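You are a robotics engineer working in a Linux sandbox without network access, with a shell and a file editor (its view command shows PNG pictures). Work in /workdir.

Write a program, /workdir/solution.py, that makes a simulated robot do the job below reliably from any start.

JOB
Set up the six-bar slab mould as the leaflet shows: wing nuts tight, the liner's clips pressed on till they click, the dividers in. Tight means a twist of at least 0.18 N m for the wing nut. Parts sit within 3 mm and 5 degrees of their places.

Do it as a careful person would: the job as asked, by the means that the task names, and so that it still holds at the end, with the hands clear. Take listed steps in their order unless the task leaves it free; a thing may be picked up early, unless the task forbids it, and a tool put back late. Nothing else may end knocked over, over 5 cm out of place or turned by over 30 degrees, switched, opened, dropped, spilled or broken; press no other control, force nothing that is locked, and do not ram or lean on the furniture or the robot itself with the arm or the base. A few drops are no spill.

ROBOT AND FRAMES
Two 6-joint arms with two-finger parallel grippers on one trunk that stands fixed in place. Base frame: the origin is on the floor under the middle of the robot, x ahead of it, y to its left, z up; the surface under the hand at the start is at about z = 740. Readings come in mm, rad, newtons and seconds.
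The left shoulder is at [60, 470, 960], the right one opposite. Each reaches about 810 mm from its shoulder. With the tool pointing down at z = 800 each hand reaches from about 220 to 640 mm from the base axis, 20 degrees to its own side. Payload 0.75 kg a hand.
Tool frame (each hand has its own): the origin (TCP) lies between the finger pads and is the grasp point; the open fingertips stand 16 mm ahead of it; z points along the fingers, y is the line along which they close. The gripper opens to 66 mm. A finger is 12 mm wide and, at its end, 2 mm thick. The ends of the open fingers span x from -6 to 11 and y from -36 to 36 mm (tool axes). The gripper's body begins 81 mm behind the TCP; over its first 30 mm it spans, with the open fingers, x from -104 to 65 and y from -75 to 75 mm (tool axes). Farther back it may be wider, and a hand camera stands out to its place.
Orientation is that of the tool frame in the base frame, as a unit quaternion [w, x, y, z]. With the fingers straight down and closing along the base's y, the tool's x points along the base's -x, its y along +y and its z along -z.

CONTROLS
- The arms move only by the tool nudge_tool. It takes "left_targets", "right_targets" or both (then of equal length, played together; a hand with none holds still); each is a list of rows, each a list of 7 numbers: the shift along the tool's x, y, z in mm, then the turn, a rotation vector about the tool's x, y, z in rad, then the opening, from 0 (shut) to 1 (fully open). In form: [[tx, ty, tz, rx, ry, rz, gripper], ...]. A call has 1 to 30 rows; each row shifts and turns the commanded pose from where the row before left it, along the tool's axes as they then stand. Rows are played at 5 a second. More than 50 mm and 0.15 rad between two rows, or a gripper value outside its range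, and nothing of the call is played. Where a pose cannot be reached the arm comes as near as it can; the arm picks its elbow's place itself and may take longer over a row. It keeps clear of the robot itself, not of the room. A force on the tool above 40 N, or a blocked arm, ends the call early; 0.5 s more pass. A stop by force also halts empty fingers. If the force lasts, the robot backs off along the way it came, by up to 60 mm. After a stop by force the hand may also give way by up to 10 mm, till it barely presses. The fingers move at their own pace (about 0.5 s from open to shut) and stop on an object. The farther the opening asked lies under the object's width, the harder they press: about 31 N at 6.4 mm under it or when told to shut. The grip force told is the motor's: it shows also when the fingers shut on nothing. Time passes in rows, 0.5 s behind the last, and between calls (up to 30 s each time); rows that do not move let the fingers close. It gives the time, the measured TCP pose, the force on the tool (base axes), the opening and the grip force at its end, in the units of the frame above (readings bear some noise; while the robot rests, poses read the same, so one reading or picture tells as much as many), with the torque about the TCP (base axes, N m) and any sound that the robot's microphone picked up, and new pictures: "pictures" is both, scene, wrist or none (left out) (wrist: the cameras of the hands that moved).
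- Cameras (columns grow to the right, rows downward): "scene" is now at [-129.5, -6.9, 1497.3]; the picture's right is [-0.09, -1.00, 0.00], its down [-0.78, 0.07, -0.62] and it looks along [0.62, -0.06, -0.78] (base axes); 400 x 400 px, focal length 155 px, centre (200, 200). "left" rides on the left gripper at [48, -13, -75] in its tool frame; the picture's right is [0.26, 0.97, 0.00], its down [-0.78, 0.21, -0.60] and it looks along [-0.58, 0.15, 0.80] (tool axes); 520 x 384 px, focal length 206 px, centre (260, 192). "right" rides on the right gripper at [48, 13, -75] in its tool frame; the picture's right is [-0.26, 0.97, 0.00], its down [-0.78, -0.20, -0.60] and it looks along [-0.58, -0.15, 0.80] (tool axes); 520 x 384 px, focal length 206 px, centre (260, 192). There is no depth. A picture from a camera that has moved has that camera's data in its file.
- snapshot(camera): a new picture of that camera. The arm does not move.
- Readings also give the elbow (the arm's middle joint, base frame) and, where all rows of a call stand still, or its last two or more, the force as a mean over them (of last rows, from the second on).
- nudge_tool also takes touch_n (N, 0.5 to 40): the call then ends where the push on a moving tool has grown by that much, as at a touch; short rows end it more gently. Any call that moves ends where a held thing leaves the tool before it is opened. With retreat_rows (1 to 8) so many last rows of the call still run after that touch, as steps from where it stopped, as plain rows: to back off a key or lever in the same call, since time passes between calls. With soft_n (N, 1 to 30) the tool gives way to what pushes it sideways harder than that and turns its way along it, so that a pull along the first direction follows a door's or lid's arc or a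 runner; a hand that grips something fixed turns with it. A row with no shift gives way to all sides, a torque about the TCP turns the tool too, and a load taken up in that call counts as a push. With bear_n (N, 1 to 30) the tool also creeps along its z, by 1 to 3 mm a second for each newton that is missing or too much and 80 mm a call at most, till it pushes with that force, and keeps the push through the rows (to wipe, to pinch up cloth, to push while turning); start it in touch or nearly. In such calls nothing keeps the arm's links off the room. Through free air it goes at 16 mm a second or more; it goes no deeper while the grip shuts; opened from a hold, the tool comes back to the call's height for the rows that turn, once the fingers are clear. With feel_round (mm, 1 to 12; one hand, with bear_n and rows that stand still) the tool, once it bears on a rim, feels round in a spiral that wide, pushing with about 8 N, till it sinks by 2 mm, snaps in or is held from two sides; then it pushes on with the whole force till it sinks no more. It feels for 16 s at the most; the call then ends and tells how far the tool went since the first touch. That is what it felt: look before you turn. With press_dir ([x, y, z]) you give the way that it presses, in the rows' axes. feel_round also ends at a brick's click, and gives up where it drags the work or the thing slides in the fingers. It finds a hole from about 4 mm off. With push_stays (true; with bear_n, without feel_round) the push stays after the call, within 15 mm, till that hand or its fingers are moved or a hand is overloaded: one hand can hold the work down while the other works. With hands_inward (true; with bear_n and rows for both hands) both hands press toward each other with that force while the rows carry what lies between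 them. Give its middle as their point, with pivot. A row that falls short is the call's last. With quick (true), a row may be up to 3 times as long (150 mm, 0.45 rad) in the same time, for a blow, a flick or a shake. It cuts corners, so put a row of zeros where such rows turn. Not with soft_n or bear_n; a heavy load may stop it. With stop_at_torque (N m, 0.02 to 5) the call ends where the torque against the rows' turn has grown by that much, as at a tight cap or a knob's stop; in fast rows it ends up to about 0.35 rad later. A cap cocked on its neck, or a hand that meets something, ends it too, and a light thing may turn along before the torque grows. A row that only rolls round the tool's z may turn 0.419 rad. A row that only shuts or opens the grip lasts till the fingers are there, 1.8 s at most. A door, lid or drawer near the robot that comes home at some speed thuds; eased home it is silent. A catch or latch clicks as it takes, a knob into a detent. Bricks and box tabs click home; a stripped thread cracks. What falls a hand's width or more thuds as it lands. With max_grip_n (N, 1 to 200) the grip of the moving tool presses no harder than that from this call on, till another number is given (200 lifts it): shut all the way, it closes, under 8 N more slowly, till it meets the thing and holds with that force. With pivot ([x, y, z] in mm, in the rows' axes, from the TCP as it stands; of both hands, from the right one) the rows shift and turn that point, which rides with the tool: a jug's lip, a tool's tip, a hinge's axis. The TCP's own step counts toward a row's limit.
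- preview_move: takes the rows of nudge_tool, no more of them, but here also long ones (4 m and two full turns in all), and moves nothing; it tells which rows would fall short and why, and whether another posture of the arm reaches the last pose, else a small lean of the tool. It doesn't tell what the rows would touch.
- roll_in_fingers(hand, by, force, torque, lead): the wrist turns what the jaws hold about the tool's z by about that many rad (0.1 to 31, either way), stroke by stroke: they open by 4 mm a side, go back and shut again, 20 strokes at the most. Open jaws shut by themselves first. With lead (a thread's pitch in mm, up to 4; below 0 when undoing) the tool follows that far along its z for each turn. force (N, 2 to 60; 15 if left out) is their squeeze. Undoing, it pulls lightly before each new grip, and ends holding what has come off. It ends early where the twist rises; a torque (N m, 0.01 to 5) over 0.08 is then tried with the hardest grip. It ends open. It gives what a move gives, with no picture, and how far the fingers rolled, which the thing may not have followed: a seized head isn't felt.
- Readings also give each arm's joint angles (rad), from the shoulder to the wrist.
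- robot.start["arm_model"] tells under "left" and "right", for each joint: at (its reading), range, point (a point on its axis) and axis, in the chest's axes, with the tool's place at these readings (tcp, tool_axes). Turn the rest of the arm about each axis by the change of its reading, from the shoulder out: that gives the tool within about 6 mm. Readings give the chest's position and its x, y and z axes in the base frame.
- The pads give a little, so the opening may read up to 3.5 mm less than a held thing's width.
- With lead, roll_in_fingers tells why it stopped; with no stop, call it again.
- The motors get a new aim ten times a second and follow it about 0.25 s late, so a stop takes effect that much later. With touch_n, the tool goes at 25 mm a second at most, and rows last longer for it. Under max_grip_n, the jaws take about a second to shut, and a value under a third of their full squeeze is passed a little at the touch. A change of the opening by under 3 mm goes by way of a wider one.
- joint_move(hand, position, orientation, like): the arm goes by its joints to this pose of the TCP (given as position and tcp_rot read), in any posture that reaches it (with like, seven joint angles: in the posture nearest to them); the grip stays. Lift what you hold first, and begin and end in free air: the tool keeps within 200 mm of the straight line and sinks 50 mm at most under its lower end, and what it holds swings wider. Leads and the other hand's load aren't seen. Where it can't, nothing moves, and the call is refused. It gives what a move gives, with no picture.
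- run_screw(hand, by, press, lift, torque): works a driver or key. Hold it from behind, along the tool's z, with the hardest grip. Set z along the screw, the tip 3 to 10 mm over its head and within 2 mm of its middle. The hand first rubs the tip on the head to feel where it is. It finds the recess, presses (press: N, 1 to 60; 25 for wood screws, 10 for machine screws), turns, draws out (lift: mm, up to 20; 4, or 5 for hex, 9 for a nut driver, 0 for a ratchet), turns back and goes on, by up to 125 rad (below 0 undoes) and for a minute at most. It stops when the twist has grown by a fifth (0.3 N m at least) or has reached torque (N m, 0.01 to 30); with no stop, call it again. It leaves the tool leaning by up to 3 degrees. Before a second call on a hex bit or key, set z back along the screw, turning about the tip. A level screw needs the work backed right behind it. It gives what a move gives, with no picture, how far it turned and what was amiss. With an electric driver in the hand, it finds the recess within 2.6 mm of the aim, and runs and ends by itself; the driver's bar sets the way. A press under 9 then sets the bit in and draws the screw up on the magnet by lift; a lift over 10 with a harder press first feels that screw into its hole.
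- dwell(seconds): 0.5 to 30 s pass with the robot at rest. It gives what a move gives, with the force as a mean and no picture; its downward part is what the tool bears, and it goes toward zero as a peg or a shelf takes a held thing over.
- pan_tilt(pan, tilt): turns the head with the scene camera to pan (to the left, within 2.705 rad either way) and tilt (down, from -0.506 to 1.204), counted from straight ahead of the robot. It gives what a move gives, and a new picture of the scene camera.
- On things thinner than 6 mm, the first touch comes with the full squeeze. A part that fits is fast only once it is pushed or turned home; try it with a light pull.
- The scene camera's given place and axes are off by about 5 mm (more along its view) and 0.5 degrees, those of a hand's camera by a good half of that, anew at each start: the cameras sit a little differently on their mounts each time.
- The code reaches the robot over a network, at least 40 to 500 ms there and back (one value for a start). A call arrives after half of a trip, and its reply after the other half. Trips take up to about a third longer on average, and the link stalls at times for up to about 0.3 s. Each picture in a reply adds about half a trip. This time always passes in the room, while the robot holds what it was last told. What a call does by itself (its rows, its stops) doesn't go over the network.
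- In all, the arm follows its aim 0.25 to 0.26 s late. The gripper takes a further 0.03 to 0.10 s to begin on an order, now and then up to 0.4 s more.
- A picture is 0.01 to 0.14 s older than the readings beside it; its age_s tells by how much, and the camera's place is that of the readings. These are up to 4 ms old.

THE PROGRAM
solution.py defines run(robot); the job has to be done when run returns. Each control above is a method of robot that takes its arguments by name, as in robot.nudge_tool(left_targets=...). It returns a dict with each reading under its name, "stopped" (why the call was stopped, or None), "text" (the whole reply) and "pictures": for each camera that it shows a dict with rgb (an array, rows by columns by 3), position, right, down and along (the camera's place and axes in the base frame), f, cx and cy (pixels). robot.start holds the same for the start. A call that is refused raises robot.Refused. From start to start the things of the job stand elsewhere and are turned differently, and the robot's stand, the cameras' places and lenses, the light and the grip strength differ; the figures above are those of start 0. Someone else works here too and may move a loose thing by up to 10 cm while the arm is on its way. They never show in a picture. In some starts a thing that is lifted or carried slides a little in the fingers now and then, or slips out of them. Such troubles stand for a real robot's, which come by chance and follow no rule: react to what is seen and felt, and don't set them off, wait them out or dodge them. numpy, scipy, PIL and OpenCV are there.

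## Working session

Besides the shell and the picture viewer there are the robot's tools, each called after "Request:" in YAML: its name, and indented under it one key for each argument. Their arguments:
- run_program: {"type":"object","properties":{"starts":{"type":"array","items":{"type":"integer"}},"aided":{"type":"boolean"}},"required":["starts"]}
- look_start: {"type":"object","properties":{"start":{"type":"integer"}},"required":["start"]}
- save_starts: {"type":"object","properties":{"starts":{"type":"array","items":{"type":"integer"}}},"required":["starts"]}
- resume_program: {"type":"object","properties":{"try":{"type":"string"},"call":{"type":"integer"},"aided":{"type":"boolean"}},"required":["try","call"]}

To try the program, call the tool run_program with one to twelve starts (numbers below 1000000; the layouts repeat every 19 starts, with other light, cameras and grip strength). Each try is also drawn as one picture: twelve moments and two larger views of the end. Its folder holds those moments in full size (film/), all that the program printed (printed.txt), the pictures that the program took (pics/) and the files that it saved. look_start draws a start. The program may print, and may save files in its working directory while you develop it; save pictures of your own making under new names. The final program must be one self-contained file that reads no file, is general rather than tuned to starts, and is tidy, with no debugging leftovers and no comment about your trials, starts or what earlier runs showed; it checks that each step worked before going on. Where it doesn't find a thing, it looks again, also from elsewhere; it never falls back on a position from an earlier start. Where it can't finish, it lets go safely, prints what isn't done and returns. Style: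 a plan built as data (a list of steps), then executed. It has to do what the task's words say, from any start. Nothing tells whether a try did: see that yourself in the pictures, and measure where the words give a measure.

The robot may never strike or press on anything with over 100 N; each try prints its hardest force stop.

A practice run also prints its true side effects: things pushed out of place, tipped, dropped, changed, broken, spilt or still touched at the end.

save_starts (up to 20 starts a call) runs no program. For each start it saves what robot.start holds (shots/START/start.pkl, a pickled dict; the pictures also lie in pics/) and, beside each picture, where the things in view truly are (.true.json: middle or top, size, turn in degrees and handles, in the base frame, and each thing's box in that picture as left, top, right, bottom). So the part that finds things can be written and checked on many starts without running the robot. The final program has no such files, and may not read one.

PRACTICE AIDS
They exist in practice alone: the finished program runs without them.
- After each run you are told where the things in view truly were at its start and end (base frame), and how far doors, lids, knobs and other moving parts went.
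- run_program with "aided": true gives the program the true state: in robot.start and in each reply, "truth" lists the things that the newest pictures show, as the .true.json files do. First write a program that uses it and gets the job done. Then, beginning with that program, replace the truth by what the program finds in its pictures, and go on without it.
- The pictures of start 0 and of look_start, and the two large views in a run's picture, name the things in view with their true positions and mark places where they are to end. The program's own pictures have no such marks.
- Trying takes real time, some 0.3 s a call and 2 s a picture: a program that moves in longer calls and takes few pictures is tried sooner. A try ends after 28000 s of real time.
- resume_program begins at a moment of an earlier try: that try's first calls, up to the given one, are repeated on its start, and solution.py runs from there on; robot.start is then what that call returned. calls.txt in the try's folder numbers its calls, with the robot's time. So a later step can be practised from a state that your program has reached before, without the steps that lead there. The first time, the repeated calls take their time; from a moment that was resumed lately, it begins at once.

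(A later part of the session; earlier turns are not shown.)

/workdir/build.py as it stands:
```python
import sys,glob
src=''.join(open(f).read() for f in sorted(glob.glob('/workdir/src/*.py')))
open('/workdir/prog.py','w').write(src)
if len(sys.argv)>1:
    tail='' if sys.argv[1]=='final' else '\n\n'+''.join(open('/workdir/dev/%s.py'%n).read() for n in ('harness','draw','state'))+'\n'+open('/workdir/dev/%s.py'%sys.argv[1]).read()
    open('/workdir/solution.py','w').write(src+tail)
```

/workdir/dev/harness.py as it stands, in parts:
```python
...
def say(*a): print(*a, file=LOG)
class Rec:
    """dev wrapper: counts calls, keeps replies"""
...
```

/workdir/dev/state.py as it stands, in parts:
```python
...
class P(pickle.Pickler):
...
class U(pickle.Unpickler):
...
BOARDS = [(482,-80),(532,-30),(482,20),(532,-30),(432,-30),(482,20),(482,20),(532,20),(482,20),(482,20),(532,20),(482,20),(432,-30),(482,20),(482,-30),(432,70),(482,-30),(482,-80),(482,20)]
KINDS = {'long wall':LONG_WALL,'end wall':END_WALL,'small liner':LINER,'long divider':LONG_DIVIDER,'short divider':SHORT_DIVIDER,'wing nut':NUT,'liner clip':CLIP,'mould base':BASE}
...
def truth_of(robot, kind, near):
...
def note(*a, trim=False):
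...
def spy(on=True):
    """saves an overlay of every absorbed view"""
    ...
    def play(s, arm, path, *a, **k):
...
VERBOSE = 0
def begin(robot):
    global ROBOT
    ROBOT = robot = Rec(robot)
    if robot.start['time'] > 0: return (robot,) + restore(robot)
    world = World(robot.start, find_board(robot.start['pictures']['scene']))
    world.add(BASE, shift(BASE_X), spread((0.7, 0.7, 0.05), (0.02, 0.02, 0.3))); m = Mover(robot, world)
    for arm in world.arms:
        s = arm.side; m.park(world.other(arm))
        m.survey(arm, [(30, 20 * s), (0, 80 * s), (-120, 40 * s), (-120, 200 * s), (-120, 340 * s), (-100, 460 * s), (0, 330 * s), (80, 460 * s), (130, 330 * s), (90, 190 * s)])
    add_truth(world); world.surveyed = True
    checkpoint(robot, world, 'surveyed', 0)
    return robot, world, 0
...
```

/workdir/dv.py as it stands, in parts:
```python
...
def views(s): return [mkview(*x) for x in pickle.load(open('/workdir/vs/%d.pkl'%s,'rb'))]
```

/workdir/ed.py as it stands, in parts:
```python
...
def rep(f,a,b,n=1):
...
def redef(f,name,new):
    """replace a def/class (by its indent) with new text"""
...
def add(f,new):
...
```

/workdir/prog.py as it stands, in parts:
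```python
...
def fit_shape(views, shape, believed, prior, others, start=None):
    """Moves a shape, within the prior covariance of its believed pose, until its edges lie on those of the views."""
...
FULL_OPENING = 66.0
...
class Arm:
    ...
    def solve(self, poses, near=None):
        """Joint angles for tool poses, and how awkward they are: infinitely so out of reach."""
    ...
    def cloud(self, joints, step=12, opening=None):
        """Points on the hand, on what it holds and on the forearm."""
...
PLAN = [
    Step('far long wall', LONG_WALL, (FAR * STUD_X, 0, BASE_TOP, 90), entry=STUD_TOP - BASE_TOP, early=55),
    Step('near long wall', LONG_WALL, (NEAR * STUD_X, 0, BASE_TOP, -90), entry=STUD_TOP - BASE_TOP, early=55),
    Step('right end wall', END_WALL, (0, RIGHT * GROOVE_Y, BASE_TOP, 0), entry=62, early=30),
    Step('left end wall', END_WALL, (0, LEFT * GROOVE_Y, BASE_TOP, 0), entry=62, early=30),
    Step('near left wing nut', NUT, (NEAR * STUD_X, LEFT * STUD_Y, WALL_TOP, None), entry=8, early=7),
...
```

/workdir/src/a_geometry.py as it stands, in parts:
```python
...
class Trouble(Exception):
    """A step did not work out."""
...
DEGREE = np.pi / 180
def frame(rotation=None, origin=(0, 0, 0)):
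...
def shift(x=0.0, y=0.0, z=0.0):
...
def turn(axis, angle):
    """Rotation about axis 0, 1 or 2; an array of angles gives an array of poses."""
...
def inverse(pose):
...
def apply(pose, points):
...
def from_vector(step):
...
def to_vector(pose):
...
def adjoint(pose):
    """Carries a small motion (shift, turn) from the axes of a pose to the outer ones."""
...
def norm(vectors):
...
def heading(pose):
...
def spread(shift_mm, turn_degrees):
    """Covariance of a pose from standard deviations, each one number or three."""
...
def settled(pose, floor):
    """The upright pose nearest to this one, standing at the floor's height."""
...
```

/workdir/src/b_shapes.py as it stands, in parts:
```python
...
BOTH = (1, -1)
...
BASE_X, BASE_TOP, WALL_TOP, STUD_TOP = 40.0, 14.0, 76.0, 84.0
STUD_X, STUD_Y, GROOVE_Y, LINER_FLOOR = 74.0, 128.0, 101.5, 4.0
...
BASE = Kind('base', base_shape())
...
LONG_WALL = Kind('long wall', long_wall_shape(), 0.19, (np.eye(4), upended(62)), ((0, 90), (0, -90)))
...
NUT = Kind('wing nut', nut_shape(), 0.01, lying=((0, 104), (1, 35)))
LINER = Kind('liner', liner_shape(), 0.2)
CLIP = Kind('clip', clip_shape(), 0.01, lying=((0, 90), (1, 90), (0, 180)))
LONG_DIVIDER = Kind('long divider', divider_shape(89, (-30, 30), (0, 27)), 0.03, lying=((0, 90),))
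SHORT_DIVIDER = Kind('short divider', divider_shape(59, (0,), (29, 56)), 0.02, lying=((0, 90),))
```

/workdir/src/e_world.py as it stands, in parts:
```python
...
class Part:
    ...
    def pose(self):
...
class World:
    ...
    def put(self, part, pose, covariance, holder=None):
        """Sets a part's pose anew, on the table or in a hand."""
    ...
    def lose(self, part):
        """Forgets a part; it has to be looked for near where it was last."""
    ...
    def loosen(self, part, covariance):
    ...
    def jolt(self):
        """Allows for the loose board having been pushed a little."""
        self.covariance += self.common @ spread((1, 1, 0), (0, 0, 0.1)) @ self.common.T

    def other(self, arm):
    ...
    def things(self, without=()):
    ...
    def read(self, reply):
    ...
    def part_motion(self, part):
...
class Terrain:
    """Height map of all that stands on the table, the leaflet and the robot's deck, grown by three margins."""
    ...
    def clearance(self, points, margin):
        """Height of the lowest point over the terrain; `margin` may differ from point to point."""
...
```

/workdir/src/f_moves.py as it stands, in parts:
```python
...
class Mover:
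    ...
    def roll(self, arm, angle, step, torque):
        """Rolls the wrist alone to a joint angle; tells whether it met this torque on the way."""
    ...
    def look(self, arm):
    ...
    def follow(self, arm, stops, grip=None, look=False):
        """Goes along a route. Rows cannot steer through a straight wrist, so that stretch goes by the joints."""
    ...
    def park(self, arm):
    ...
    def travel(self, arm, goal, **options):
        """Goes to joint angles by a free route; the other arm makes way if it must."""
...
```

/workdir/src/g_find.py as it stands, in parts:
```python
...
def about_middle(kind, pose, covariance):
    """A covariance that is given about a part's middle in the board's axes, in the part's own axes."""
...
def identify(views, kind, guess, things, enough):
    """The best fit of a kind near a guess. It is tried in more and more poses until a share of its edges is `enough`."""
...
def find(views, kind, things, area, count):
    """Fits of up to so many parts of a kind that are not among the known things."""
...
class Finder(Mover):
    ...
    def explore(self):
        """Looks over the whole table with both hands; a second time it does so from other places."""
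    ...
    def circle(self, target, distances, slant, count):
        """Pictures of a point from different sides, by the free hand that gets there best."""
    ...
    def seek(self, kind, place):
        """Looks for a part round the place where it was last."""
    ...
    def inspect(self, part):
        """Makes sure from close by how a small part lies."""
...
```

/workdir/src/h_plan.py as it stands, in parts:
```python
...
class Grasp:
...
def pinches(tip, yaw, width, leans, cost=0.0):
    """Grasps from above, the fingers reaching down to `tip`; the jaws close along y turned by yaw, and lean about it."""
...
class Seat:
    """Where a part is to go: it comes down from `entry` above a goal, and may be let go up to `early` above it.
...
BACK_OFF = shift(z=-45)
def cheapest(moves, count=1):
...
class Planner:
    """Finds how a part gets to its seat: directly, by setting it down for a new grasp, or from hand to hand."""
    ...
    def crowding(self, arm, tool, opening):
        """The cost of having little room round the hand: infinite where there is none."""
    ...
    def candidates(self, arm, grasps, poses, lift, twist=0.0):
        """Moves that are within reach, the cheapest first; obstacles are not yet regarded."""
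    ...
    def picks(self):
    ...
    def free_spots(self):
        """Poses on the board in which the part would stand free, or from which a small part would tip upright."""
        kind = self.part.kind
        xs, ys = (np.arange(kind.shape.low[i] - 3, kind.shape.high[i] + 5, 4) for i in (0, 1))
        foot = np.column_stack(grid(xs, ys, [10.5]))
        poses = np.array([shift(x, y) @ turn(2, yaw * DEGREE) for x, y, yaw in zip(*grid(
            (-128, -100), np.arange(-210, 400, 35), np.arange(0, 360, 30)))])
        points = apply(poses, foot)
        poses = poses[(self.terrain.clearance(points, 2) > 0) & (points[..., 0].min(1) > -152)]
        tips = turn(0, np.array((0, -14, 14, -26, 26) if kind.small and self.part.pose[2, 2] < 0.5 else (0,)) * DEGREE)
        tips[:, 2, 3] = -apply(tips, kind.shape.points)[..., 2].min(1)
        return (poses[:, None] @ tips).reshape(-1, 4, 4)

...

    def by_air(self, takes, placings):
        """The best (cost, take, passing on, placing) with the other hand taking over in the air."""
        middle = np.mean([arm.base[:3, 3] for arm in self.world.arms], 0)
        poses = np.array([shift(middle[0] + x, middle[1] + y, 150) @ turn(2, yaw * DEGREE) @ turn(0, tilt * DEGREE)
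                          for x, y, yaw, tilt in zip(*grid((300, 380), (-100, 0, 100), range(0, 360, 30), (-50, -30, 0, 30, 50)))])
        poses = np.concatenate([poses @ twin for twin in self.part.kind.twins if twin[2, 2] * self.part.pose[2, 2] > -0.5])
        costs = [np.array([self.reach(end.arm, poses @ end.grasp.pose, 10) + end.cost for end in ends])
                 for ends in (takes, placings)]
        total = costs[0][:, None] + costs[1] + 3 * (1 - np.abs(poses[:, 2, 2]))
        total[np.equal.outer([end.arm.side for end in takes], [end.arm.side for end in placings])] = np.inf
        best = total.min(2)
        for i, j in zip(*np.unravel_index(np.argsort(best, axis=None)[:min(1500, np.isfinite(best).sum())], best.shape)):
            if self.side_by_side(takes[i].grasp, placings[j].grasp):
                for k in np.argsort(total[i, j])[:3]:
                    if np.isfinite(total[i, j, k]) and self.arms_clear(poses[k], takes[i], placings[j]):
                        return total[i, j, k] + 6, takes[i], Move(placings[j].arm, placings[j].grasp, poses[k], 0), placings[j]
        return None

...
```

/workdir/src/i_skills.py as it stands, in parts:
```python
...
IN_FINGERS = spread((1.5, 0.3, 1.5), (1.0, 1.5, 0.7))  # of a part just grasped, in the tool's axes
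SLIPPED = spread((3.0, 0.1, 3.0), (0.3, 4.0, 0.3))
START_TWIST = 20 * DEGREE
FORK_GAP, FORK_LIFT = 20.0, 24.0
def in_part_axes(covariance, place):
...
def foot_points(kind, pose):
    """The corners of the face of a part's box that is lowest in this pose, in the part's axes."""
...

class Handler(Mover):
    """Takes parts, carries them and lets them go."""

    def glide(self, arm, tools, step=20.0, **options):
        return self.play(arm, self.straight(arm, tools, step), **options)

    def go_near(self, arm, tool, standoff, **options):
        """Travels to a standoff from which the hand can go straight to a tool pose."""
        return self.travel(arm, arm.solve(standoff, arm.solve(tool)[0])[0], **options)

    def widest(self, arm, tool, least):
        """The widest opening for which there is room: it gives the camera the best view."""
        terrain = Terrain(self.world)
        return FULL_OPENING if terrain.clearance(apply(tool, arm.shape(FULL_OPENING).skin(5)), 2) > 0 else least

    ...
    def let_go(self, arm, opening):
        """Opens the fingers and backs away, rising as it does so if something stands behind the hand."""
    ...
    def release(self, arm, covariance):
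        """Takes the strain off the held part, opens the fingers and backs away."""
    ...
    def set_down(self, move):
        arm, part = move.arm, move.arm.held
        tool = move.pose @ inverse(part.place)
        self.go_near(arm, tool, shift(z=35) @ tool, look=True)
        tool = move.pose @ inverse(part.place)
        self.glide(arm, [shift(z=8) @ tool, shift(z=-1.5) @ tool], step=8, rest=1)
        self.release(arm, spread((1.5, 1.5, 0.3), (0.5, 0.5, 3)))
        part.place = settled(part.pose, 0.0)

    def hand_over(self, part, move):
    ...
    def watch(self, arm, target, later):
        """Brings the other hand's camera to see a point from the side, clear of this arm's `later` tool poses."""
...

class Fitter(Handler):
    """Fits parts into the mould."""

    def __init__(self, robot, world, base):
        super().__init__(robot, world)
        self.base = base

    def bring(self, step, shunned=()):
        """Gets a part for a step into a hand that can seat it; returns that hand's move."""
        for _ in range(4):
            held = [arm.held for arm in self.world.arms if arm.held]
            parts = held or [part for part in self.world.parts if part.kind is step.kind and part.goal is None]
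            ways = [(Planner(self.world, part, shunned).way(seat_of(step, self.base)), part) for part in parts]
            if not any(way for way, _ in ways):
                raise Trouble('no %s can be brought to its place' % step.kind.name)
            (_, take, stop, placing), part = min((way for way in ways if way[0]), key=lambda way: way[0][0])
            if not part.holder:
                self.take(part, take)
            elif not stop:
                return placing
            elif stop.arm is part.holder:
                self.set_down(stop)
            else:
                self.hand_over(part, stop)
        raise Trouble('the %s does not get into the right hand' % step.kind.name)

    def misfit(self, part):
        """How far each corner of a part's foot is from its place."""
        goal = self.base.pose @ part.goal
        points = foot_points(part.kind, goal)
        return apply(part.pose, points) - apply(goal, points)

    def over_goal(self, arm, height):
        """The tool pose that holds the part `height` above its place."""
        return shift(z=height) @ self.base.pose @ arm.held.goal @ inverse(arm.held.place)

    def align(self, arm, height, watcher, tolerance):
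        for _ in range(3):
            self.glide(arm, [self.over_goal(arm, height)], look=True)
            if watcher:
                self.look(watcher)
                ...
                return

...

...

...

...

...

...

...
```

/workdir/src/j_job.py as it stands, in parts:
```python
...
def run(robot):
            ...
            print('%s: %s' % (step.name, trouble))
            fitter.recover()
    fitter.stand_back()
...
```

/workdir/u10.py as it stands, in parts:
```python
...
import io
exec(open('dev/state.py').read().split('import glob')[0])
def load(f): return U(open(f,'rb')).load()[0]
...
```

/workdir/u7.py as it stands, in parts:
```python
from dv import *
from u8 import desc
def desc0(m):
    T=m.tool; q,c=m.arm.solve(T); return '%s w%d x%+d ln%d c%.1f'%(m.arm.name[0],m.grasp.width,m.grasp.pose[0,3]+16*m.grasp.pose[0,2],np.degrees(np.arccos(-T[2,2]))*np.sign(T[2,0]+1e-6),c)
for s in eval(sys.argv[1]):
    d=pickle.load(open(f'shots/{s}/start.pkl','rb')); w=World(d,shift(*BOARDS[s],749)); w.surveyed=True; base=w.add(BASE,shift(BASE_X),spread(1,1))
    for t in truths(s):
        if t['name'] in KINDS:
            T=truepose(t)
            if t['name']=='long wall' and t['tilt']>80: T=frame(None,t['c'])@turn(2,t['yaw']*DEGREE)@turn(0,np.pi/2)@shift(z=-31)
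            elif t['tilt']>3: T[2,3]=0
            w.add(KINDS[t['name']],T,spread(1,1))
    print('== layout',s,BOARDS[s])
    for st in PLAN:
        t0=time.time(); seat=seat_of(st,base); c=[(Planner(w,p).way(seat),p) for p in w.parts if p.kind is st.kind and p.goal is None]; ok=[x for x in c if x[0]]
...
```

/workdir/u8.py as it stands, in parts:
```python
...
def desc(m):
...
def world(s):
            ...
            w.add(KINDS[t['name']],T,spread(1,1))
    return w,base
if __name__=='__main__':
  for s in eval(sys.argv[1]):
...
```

```bash
cd /workdir && python3 - <<'E'
from ed import *
rep('i_','class Handler(Mover):','class Handler(Finder):')
redef('i_','take','''
    def line_up(self, part, move):
        """Brings the open fingers before a part, and makes sure by sight that it is there."""
        arm, grasp, sightings = move.arm, move.grasp, part.sightings
        standoff = shift(z=-4 - min(part.kind.shape.radius, 24))
        if not part.holder:
            part.slack = about_middle(part.kind, part.pose, NUDGED)
        tool = part.pose @ grasp.pose
        self.go_near(arm, tool, tool @ BACK_OFF, grip=self.widest(arm, tool @ BACK_OFF, grasp.opening), look=True)
        for _ in range(4):
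            if part.misses and not part.holder:
                break
            self.glide(arm, [part.pose @ grasp.pose @ standoff], grip=grasp.opening, look=True)
            miss = to_vector(inverse(part.pose @ grasp.pose) @ arm.tool())
            if abs(miss[1]) + 8 * norm(miss[3:]) < (grasp.opening - grasp.width) / 2 - 0.8 and abs(miss[0]) < 3:
                break
        if part.sightings == sightings or part.misses:
            note('not seen', part.kind.name, part.misses)
            if not part.holder:
                self.world.lose(part)
                raise Trouble('the %s is not where it was' % part.kind.name)

    def take(self, part, move):
        """Grasps a part that stands on the table or is held by the other hand."""
        arm, grasp, giver = move.arm, move.grasp, part.holder
        self.shunned.append(id(grasp))
        self.line_up(part, move)
        self.glide(arm, [part.pose @ grasp.pose], step=8, rest=1)
        miss = to_vector(inverse(arm.tool()) @ part.pose @ grasp.pose)
        if abs(miss[2]) > 6:
            raise Trouble('the fingers do not get round the %s' % part.kind.name)
        self.play(arm, [None], grip=0, rest=2)
        note('took', part.kind.name, arm.name, 'w', grasp.width, arm.opening, grasp.firm, 'lean', np.degrees(np.arccos(-arm.tool()[2, 2])), miss[:3])
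        if not max(grasp.width - 4, grasp.width / 2) < arm.opening < grasp.width + 2.5:
            self.let_go(arm, grasp.opening)
            part.inspected = False
            raise Trouble('the fingers missed the %s' % part.kind.name)
        place = from_vector(miss * (1, 0, 1, 0, 1, 0)) @ inverse(grasp.pose)
        self.world.put(part, arm.tool() @ place, in_part_axes(IN_FINGERS, place), arm)
        arm.grasp, part.slack = grasp, in_part_axes(2 * SLIPPED, place)
        if giver:
            self.let_go(giver, min(giver.opening + 20, FULL_OPENING))
            self.look(arm)
        else:
            self.glide(arm, [shift(z=rise) @ arm.tool() for rise in (6, 40)], look=True)
        self.shunned.pop()
        if part.misses:
            note('held not seen', part.kind.name)
''')
redef('i_','confirm','')
redef('i_','recover','''
    def withdraw(self, arm):
        """Gets a hand, with what it holds, out from among things."""
        if not arm.held and Terrain(self.world).clearance(arm.cloud(arm.joints, 8), 2) < 10:
            self.let_go(arm, min(max(arm.opening, arm.grip) + 6, FULL_OPENING))
        for _ in range(5):
            if Terrain(self.world).clearance(arm.cloud(arm.joints, 8), 2) < 10:
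                self.glide(arm, [shift(z=25) @ arm.tool()], step=8)

    def put_away(self, arm):
        """Sets the held part down on a free spot, to be looked for and grasped anew."""
        part = arm.held
        move = Planner(self.world, part).parking()
        if move:
            self.set_down(move)
            self.world.lose(part)

    def recover(self, anew):
        """After a trouble: frees the hands, puts away what they hold if so told, and looks for what is missing."""
        self.world.jolt()
        for arm in 2 * self.world.arms:
            with suppress(Trouble, self.robot.Refused):
                self.withdraw(arm)
        with suppress(Trouble, self.robot.Refused):
            for arm in self.world.arms:
                if anew and arm.held and arm.held.kind not in (LONG_DIVIDER, SHORT_DIVIDER):
                    self.put_away(arm)
            while self.world.missing:
                part = self.world.missing.pop()
                self.seek(part.kind, part.middle)

    def stand_back(self):
        for arm in self.world.arms:
            with suppress(Trouble, self.robot.Refused):
                if arm.held:
                    self.put_away(arm)
                self.park(arm)
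''')
rep('i_','''    """Takes parts, carries them and lets them go."""
''','''    """Takes parts, carries them and lets them go."""

    def __init__(self, robot, world):
        super().__init__(robot, world)
        self.shunned = []  # grasps that have failed
''')
rep('i_',"START_TWIST =","NUDGED = spread((5, 5, 1), (2, 2, 6))\nSTART_TWIST =")
rep('i_',"        part.place = settled(part.pose, 0.0)\n","        part.place, part.inspected = settled(part.pose, 0.0), False\n")
rep('h_',"""    def by_air(self""",'''    def parking(self):
        """The best move that sets the held part down on a free spot."""
        arm, spots = self.part.holder, self.free_spots()
        moves = self.candidates(arm, [Grasp(inverse(self.part.place), arm.opening, 0)], spots, 40) if len(spots) else []
        return next((move for move in moves[:200] if self.crowding(arm, move.tool, move.grasp.opening) < 9), None)

    def press(self, spot):
        """The best move that puts the tips of shut fingers on a spot, their breadth across its x if possible."""
        pokes = [grasp for yaw in range(0, 180, 30) for grasp in pinches(
            (0, 0, 0), yaw * DEGREE, 0, range(-60, 61, 10), abs(yaw - 90) / 45)]
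        moves = cheapest([move for arm in self.world.arms for move in self.candidates(arm, pokes, [spot], 40)], 100)
        return next((move for move in moves if self.crowding(move.arm, shift(z=5) @ move.tool, 0) < 9), None)

    def by_air(self''')
rep('h_',"(-128, -100), np.arange(-210, 400, 35)","(-128, -100, -20, 60), np.arange(-210, 400, 35)")
rep('e_',"""        self.covariance += self.common @ spread((1, 1, 0), (0, 0, 0.1)) @ self.common.T
""","""        mould = sum(self.part_motion(part).T @ inverse(adjoint(part.pose) @ adjoint(part.pose).T)
                    for part in self.parts if part.seated)
        for motion, size in ((self.common, 1.0), (mould, 0.5)):
            self.covariance += motion @ spread((size, size, 0), (0, 0, size / 10)) @ motion.T
""")
rep('e_',"""        mould = sum(self.part_motion(part).T @ inverse(adjoint(part.pose) @ adjoint(part.pose).T)
                    for part in self.parts if part.seated)
""","""        mould = np.zeros(self.common.shape)
        for part in self.parts:
            mould[part.slot:part.slot + 6] = part.seated * adjoint(inverse(part.pose))
""")
rep('e_',"Allows for the loose board having been pushed a little.","Allows for the loose board, and the mould between its battens, having been pushed a little.")
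s=open('src/i_skills.py').read()
s=s[:s.index('class Fitter')]+'''class Fitter(Handler):
    """Fits parts into the mould. The methods that carry out a step return its part."""

    def __init__(self, robot, world):
        super().__init__(robot, world)
        self.base = self.guide = world.add(BASE, shift(BASE_X), spread((0.7, 0.7, 0.05), (0.02, 0.02, 0.3)))
        self.base.goal, self.base.seated = np.eye(4), True

    def mould(self):
        """The pose of the base, as the part has it that guides the present one."""
        return settled(self.guide.pose @ inverse(self.guide.goal), 0.0)

    def find_parts(self, _):
        self.explore()

    def seat_of(self, step):
        *origin, yaw = step.place
        place = self.mould() @ shift(*origin)
        if yaw is None:
            return Seat([place @ turn(2, angle * DEGREE) for angle in range(0, 360, 15)], step.entry, step.early, START_TWIST)
        return Seat([place @ turn(2, yaw * DEGREE) @ twin for twin in step.kind.twins], step.entry, step.early)

    def bring(self, step):
        """Gets a part for a step into a hand that can seat it; returns that hand's move."""
        self.guide = next((part for part in self.world.parts if part.seated and part.kind is step.guide), self.base)
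        for _ in range(10):
            held = [arm.held for arm in self.world.arms if arm.held]
            parts = held or [part for part in self.world.parts if part.kind is step.kind and not part.seated]
            ways = [(Planner(self.world, part, self.shunned).way(self.seat_of(step)), part) for part in parts]
            way, part = min(ways, key=lambda way: way[0][0] if way[0] else 1e3 + way[1].inspected, default=(None, None))
            if part and part.kind.small and not part.inspected:
                self.inspect(part)
            elif not way:
                if not held:
                    self.explore()
                raise Trouble('no %s can be brought to its place' % step.kind.name)
            else:
                _, take, stop, placing = way
                if not part.holder:
                    self.take(part, take)
                elif not stop:
                    return placing
                elif stop.arm is part.holder:
                    self.set_down(stop)
                else:
                    self.hand_over(part, stop)
        raise Trouble('the %s does not get into the right hand' % step.kind.name)

    def misfit(self, part):
        """How far each corner of a part's foot is from its place."""
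        goal = self.mould() @ part.goal
        points = foot_points(part.kind, goal)
        return apply(part.pose, points) - apply(goal, points)

    def over_goal(self, arm, height):
        """The tool pose that holds the part `height` above its place."""
        return shift(z=height) @ self.mould() @ arm.held.goal @ inverse(arm.held.place)

    def align(self, arm, height, watcher, tolerance):
        for _ in range(3):
            self.glide(arm, [self.over_goal(arm, height)], look=True)
            if watcher:
                self.look(watcher)
            misfit = self.misfit(arm.held) - height * Z
            if np.abs(misfit[:, :2]).max() < tolerance:
                break
        note('align', misfit.mean(0), np.abs(misfit).max(0), arm.held.misses)

    def stir(self, arm, height, radius):
        """Rubs the held part round on what bears it, so that it drops into its seat."""
        part, phases = arm.held, np.arange(1, 23) * 0.85
        swing = np.minimum(radius / part.kind.shape.radius, 2 * DEGREE)
        goal, tools = shift(z=height) @ self.mould() @ part.goal, []
        for size, phase in zip(np.minimum(0.4 + phases / 12, 1), phases):
            tools.append(shift(*size * radius * np.array([np.cos(phase), np.sin(phase)])) @ goal
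                         @ turn(2, size * swing * np.sin(0.62 * phase)) @ inverse(part.place))
        self.glide(arm, tools + [self.over_goal(arm, height)], rest=1)

    def depth(self, arm, watcher):
        """How high the highest corner of the held part's foot is over its place, by sight."""
        self.world.loosen(arm.held, in_part_axes(SLIPPED / 4, arm.held.place))
        for eye in filter(None, (arm, watcher)):
            self.look(eye)
        note('depth', self.misfit(arm.held)[[0, 3]], arm.held.misses)
        return self.misfit(arm.held)[:, 2].max()

    def approach(self, step, move):
        """Carries the held part over its place."""
        arm, part = move.arm, move.arm.held
        note('approach', arm.name, 'early', move.early, 'lean', np.degrees(np.arccos(-move.tool[2, 2])), 'cost', move.cost)
        part.goal = inverse(self.mould()) @ move.pose
        self.world.loosen(part, in_part_axes(SLIPPED, part.place))
        self.go_near(arm, self.over_goal(arm, move.early), self.over_goal(arm, step.entry + 20), look=True)

    def second_eye(self, step, move):
        """Has the other hand watch the held part go in, if there is room for it."""
        lowest = self.over_goal(move.arm, move.early)
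        target = apply(move.pose, foot_points(step.kind, move.pose)).mean(0) + step.entry * Z
        return self.watch(move.arm, target, [lowest, lowest @ BACK_OFF])

    def enter(self, step, move):
        """Lowers the held part into the mouth of its seat."""
        arm, watcher = move.arm, None
        self.approach(step, move)
        for attempt in range(5):
            if attempt == (0 if step.kind is LONG_WALL else 1):
                watcher = self.second_eye(step, move)
                note('watcher', bool(watcher))
            self.align(arm, step.entry + 4, watcher, 1.2)
            self.glide(arm, [self.over_goal(arm, step.entry - 6)], step=3, rest=1)
            if self.depth(arm, watcher) < step.entry - 3:
                return
            self.stir(arm, step.entry - 6, 2.0)
            if self.depth(arm, watcher) < step.entry - 3:
                return
        raise Trouble('the %s does not go in' % step.kind.name)

    def height_of(self, part, arm):
        """How far a part that was left in its seat stands proud of it, as a hand sees it; infinite if it is not there."""
        self.world.put(part, self.mould() @ part.goal, about_middle(part.kind, self.mould() @ part.goal, SETTLING))
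        part.slack = about_middle(part.kind, part.pose, JAMMED)
        sightings = part.sightings
        self.look(arm)
        if part.sightings == sightings:
            self.circle(part.middle, (200, 250), 35, 2)
        note('left at', self.misfit(part)[[0, 3]], part.misses, truth_of(ROBOT, part.kind, part.middle))
        part.slack = None
        return np.inf if part.sightings == sightings else self.misfit(part)[:, 2].max()

    def press_down(self, step, part, force):
        """Presses on the higher end of a part with the tips of shut fingers; returns the arm."""
        shape, goal = part.kind.shape, self.mould() @ shift(*step.place[:3]) @ turn(2, step.place[3] * DEGREE)
        slope = (part.pose[2, :3] @ inverse(part.pose)[:3, :3] @ Z, part.pose[2, 0] * (part.pose[:3, 0] @ goal[:3, 0]))[1]
        spot = goal @ shift(np.clip(20 * slope, -0.5, 0.5) * shape.high[0], 0, LINER_FLOOR if part.kind is LINER else shape.high[2])
        move = Planner(self.world, part).press(spot)
        if move is None:
            raise Trouble('no hand can press on the %s' % part.kind.name)
        arm, proud = move.arm, max(self.misfit(part)[:, 2].max(), 0)
        self.go_near(arm, move.tool, shift(z=proud + 25 + 55 * (part.kind is LINER)) @ move.tool, grip=0, look=True)
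        self.glide(arm, [shift(z=proud + 3) @ move.tool, move.tool], step=5)
        self.play(arm, [arm.solve(move.tool, arm.joints)[0]] * 3, push=np.linspace(0, force, 4)[1:], rest=2)
        self.glide(arm, [shift(z=12) @ move.tool, shift(z=40 + 40 * (part.kind is LINER)) @ move.tool])
        self.play(arm, [None], grip=FULL_OPENING)
        return arm

    def leave(self, step, arm, clicked=lambda: True):
        """Lets the held part go in its seat, and sees to it that it is all the way down."""
        part = arm.held
        self.release(arm, SETTLING)
        part.place = self.mould() @ part.goal
        for force in (12, 22, 32, None):
            proud = self.height_of(part, arm)
            if proud < 2.2 and (clicked() or not force):
                self.world.put(part, self.mould() @ part.goal, about_middle(part.kind, part.pose, SEATED))
                part.seated = True
                self.world.jolt()
                return part
            if np.isinf(proud):
                self.world.lose(part)
                raise Trouble('the %s is not in its place' % part.kind.name)
            if force:
                arm = self.press_down(step, part, force)
        raise Trouble('the %s does not go all the way down' % part.kind.name)

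    def insert(self, step):
        move = self.bring(step)
        self.enter(step, move)
        self.glide(move.arm, [self.over_goal(move.arm, move.early - 1)], step=8, rest=1)
        note('down', self.misfit(move.arm.held)[[0, 3]])
        return self.leave(step, move.arm)

    def snap_on(self, step):
        """Presses a clip down, harder each time, till it clicks."""
        move = self.bring(step)
        arm, clicks = move.arm, self.clicks
        self.enter(step, move)
        for force in (0, 8, 16, 24):
            self.glide(arm, [self.over_goal(arm, 0)], step=4, push=force, rest=2)
            note('press', force, self.misfit(arm.held)[[0, 3]], self.clicks - clicks, np.array(ROBOT.last[arm.name + '_force']), truth_of(ROBOT, CLIP, arm.held.middle))
            if self.clicks > clicks:
                break
        return self.leave(step, arm, lambda: self.clicks > clicks)

    def start_nut(self, step):
        """Turns a nut on the tip of its stud, till a light pull shows that the thread has caught."""
        move = self.bring(step)
        arm, nut, watcher = move.arm, move.arm.held, None
        self.approach(step, move)
        first, last = (nut.goal @ turn(2, s * START_TWIST) for s in BOTH)
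        for attempt in range(5):
            if attempt == 1:
                watcher = self.second_eye(step, move)
            nut.goal = first
            self.align(arm, step.entry + 3, watcher, 0.9)
            self.glide(arm, [self.over_goal(arm, step.entry - 1)], step=2, rest=1)
            nut.goal = last
            self.glide(arm, [self.over_goal(arm, step.entry - 1)], push=6, rest=1)
            pressed = nut.middle[2]
            self.glide(arm, [self.over_goal(arm, step.entry + 6)], step=2, rest=1)
            note('pull', nut.middle[2] - pressed, pressed)
            if nut.middle[2] - pressed < 4:
                self.glide(arm, [self.over_goal(arm, step.entry - 1)], step=4)
                self.release(arm, ON_STUD)
                nut.place, nut.seated = shift(z=step.entry - 1) @ self.mould() @ nut.goal, True
                return nut
            self.world.loosen(nut, in_part_axes(SLIPPED, nut.place))
        raise Trouble('the thread of the wing nut does not catch')

    def fork(self, arm, seat, lean, height, back=0.0):
        """The posture with the open fingers to both sides of the hub of a nut that is `height` above its seat."""
        away = seat - arm.base[:3, 3]
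        tips, wings = max(height + 2, 2 + 13.7 * np.sin(lean)), height + 11
        tool = (frame(None, seat + wings * Z) @ turn(2, np.arctan2(away[1], away[0])) @ turn(1, np.pi - lean)
                @ shift(z=(wings - tips) / np.cos(lean) - 16 - back))
        return arm.solve(tool)

    def see_nut(self, arm, nut):
        """Finds by sight how a nut on its stud is turned; returns how high it is over its seat."""
        seat = self.mould() @ nut.goal
        self.world.parts.remove(nut)
        view, others = self.look(arm), self.world.things()
        self.world.parts.append(nut)
        fits = [fit_shape([view], NUT.shape, shift(z=height) @ seat @ turn(2, yaw * DEGREE), spread((1, 1, 2), (1, 1, 12)), others)
                for yaw in range(0, 180, 30) for height in (1, 6)]
        fit = max(filter(None, fits), key=lambda fit: fit.share, default=None)
        note('nut', fit and (fit.share.__round__(2), fit.count, (fit.pose[:3, 3] - seat[:3, 3]).round(1), (heading(fit.pose) / DEGREE).round()), truth_of(ROBOT, NUT, nut.middle))
        if fit is None or fit.share < 0.45:
            raise Trouble('the wing nut does not show on its stud')
        height = np.clip(fit.pose[2, 3] - seat[2, 3], 0, 7)
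        self.world.put(nut, shift(z=height) @ seat @ turn(2, heading(fit.pose) - heading(seat)), ON_STUD)
        return height

    def wring(self, arm):
        """Rolls the wrist on in small steps; tells whether the twist has become that of a tight nut."""
        joints = arm.joints
        for step in range(1, 9):
            self.play(arm, [joints - np.eye(6)[5] * arm.side * 0.1 * step], rest=2)
            note('wring', arm.twist * 100, arm.joints[5] / DEGREE)
            if abs(arm.twist) > TIGHT:
                return True
        return False

    def run_down(self, arm, nut, lean, height):
        """Turns a nut by half turns, with the fingers as a fork round its hub, till the twist rises."""
        def rolled(joints, rolls):
            return [np.r_[joints[:5] + bias, arm.side * roll * DEGREE] for roll in rolls]
        seat, bias, back = apply(self.mould(), nut.goal[:3, 3]), np.zeros(5), []
        high = self.fork(arm, seat, lean, height, FORK_LIFT)[0]
        begin = min(range(-60, 120, 3), key=lambda roll: abs(np.sin(heading(arm.tool(rolled(high, [roll])[0])) - heading(nut.pose))))
        self.follow(arm, [arm.joints] + rolled(high, [begin]), grip=FORK_GAP)
        for _ in range(int(2 * height) + 8):
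            low, middle, high = (self.fork(arm, seat, lean, height, lift)[0] for lift in (0, FORK_LIFT / 2, FORK_LIFT))
            self.play(arm, back + rolled(middle, [begin]) + rolled(low, [begin]), rest=1)
            short = arm.tool()[:3, 3] - arm.tool(low)[:3, 3]
            if short[2] > 7:
                raise Trouble('the fingers do not get round the wing nut')
            bias = np.clip(bias + 0.5 * (low - arm.joints)[:5], -0.015, 0.015)
            stopped = self.roll(arm, arm.side * -113 * DEGREE, 0.41 if height > 2 else 0.17, 0.3)
            note('stroke', float(height), arm.twist * 100, stopped, arm.joints[5] / DEGREE, short, arm.tool()[:3, 3] - arm.tool(low)[:3, 3])
            if stopped or abs(arm.twist) > 0.25:
                return
            back, begin = rolled(low, (-90, -68)) + rolled(middle, [-68]) + rolled(high, np.linspace(-68, 112, 9)), 112
            height = max(height - 0.5, 0)
        raise Trouble('the wing nut does not come down')

    def tighten(self, step):
        self.guide, seat = self.base, apply(self.base.pose, step.place[:3])
        nut = min((part for part in self.world.parts if part.kind is NUT and part.seated), key=lambda part: norm(part.middle - seat))
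        arm, lean = min(product(self.world.arms, np.arange(0, 40, 2) * DEGREE),
                        key=lambda choice: self.fork(choice[0], seat, choice[1], 3)[1] + (choice[1] / (14 * DEGREE)) ** 2)
        above = self.fork(arm, seat, lean, 7, FORK_LIFT + 10)[0]
        note('fork', arm.name, lean / DEGREE)
        self.travel(arm, np.r_[above[:5], 0], grip=FULL_OPENING)
        self.run_down(arm, nut, lean, self.see_nut(arm, nut))
        tight = self.wring(arm)
        self.let_go(arm, FORK_GAP + 10)
        self.world.jolt()
        self.play(arm, [None], grip=FULL_OPENING)
        if self.see_nut(arm, nut) > 2.5 or not tight:
            raise Trouble('the wing nut is not tight yet')
        return nut

    def review(self, _):
        """Looks at the finished mould."""
        self.guide = self.base
        self.circle(self.base.middle, (260, 300), 25, 2)
        for part in self.world.parts:
            if part.seated:
                note('review', part.kind.name, np.abs(self.misfit(part)).max(0), part.misses, truth_of(ROBOT, part.kind, part.middle))
'''
open('src/i_skills.py','w').write(s)
rep('i_',"(part.pose[2, :3] @ inverse(part.pose)[:3, :3] @ Z, part.pose[2, 0] * (part.pose[:3, 0] @ goal[:3, 0]))[1]","part.pose[2, 0] * (part.pose[:3, 0] @ goal[:3, 0])")
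rep('i_',"START_TWIST =","""SETTLING, JAMMED = spread((1, 1, 1.5), 0.7), spread((0.5, 0.5, 6), (2, 2, 0.5))
SEATED, ON_STUD = spread((0.8, 0.8, 0.1), (0.1, 0.1, 0.4)), spread((0.5, 0.5, 1), (0.5, 0.5, 10))
TIGHT = 0.42  # N m as read, with the wrist's friction
START_TWIST =""")
rep('j_',"fitter.recover()","fitter.recover(anew=attempts[step] % 2 == 0)")
# dev
s=open('dev/state.py').read()
s=s[:s.index('def begin(robot)')]
open('dev/state.py','w').write(s)
E
cat > dev/full.py <<'E'
_run = run
def print(*a):
    say('TROUBLE' if ': ' in a[0] and not a[0].startswith('Not') else 'END', *a)
    if not ': ' in a[0] or a[0].startswith('Not'): sys.stdout.write('%s t=%.0f troubles=%d\n' % (a[0][:150], ROBOT.time, TR[0]))
    else: TR[0] += 1
TR = [0]
def run(robot):
    global ROBOT
    ROBOT = robot = Rec(robot); spy()
    def wrap(f):
        def g(fitter, step):
            say('STEP', step.name, '[%d %.0fs cpu %.0f]' % (robot.calls, robot.time, time.process_time()))
            with open('state_%03d.pkl' % robot.calls, 'wb') as o: P(o).dump((fitter.world, robot.calls, step.name, {}))
            return f(fitter, step)
        return g
    for step in PLAN: step.action = wrap(step.action)
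    PLAN[:] = [s for i, s in enumerate(PLAN) if i not in SKIP]
    try: _run(robot)
    except Exception: say(traceback.format_exc()); sys.stdout.write('crashed\n')
SKIP = ()
E
python3 build.py full && python3 -c "import solution" && rm -f log.txt; sed -i 's/^LOG = open(.*/LOG = open("log.txt", "a", buffering=1)/' dev/harness.py; python3 - <<'E'
import re
s=open('/workdir/u8.py').read()
s=s[:s.index("if __name__")]
s=s.replace("w.surveyed=True; base=w.add(BASE,shift(BASE_X),spread(1,1))","w.surveyed=True; f=Fitter(None,w)").replace("return w,base","return w,f")
s=s.replace("            elif t['tilt']>3: T[2,3]=0\n","""            elif t['tilt']>3:
                k=KINDS[t['name']]; fs=find(views(s),k,w.things(),t['c'][:2,None]+(-25,25),1); 
                T=identify(views(s),k,fs[0].pose,w.things(),1).pose; print('   odd',t['name'],t['tilt'],np.degrees(np.arccos(T[2,2])).round())
""")
open('/workdir/u8.py','w').write(s)
open('/workdir/u7.py','w').write('''from dv import *
from u8 import desc,world
for s in eval(sys.argv[1]):
    print('== layout',s,BOARDS[s]); w,f=world(s)
    for st in PLAN:
        if not st.kind or st.name.startswith('tighten'): continue
        t0=time.time(); seat=f.seat_of(st); c=[(Planner(w,p).way(seat),p) for p in w.parts if p.kind is st.kind and not p.seated]; ok=[x for x in c if x[0]]
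        if not ok: print('  ',st.name,'NO WAY',[(p.middle.round(),len(Planner(w,p).picks())) for _,p in c]); p=c[0][1]; p.place=seat.goals[0]; p.seated=True; continue
        (cost,take,stop,pl),p=min(ok,key=lambda x:x[0][0]); m=p.middle.round(); p.place=pl.pose; p.seated=True
        if len(sys.argv)<3 or cost>float(sys.argv[2]): print('  %-19s %4.1f'%(st.name[6:],cost),m,desc(take),'|',stop and '%s t%d %s'%(stop.pose[:3,3].round(),np.degrees(np.arccos(stop.pose[2,2])),desc(stop)),'|',desc(pl),'%d/%d %.1fs'%(len(ok),len(c),time.time()-t0))
''')
E
export OMP_NUM_THREADS=1; time (python3 u7.py "(9,10,4,0)" 14 > /tmp/a.txt 2>&1 & python3 u7.py "(18,6,8,3)" 14 > /tmp/b.txt 2>&1; wait); cat /tmp/a.txt /tmp/b.txt
```

```text
== layout 9 (482, 20)
   odd liner clip 21 16.0
   odd wing nut 118 119.0
   the far long wall  14.3 [  0. 250.  31.] l w18 x-30 ln0 az0 cam-0.0 c2.0 e0 | [-122.   80.  150.] t0 r w62 x+0 ln90 az74 cam+0.0 c0.0 e0 | r w62 x+0 ln90 az14 cam-0.0 c6.2 e55 2/2 3.4s
   start the far right wing nut NO WAY [(array([-171.,  313.,   -3.]), 6)]
== layout 10 (532, 20)
   odd wing nut 90 90.0
   the far long wall  25.0 [  0. 195.  31.] l w18 x-30 ln14 az0 cam+0.3 c2.2 e0 | [-172.   80.  150.] t0 r w18 x+29 ln29 az89 cam+0.5 c0.0 e0 | r w18 x+29 ln150 az90 cam-0.5 c16.8 e0 2/2 1.4s
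   start the far right wing nut NO WAY [(array([-104.,  450.,   -2.]), 0)]
== layout 4 (432, -30)
   odd wing nut 44 42.0
   odd liner clip 17 17.0
== layout 0 (482, -80)
   odd liner clip 19 20.0
   odd liner clip 17 18.0
== layout 18 (482, 20)
   odd wing nut 90 93.0
   odd wing nut 90 90.0
   the far long wall  14.3 [  0. 250.  31.] l w18 x-30 ln0 az0 cam-0.0 c2.0 e0 | [-122.   80.  150.] t0 r w62 x+0 ln90 az74 cam+0.0 c0.0 e0 | r w62 x+0 ln90 az14 cam-0.0 c6.2 e55 2/2 3.3s
   start the far left wing nut NO WAY [(array([ 16., 439.,  -3.]), 0), (array([ 84., 443.,  -3.]), 0)]
   start the far right wing nut NO WAY [(array([ 84., 443.,  -3.]), 0)]
== layout 6 (482, 20)
   odd wing nut 22 21.0
   odd liner clip 17 17.0
   the far long wall  14.3 [ 21. 474.  22.] l w18 x-30 ln0 az2 cam-0.0 c2.0 e0 | [-122.   80.  150.] t0 r w62 x+0 ln90 az74 cam+0.0 c0.0 e0 | r w62 x+0 ln90 az14 cam-0.0 c6.2 e55 2/2 2.0s
== layout 8 (482, 20)
   odd liner clip 17 17.0
   the far long wall  14.3 [  0. 250.  31.] l w18 x-30 ln0 az0 cam-0.0 c2.0 e0 | [-122.   80.  150.] t0 r w62 x+0 ln90 az74 cam+0.0 c0.0 e0 | r w62 x+0 ln90 az14 cam-0.0 c6.2 e55 2/2 2.1s
== layout 3 (532, -30)
   odd liner clip 17 18.0
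   the far long wall  14.1 [  0. 195.  31.] l w18 x-30 ln0 az0 cam-0.0 c2.0 e0 | [-172.  130.  150.] t0 r w62 x+0 ln90 az74 cam+0.0 c0.0 e0 | r w62 x+0 ln90 az14 cam-0.0 c6.0 e55 1/2 1.2s
real	1m38.700s
user	3m4.785s
sys	0m0.902s
```

```bash
cd /workdir && wc -l src/*.py dev/*.py
```

```text
    97 src/a_geometry.py
   198 src/b_shapes.py
   218 src/c_vision.py
   116 src/d_arm.py
   218 src/e_world.py
   203 src/f_moves.py
   263 src/g_find.py
   266 src/h_plan.py
   468 src/i_skills.py
    56 src/j_job.py
    13 dev/draw.py
    20 dev/full.py
    20 dev/harness.py
    58 dev/state.py
    22 dev/survey.py
    16 dev/x1.py
     9 dev/x2.py
    41 dev/x3.py
  2302 total
```

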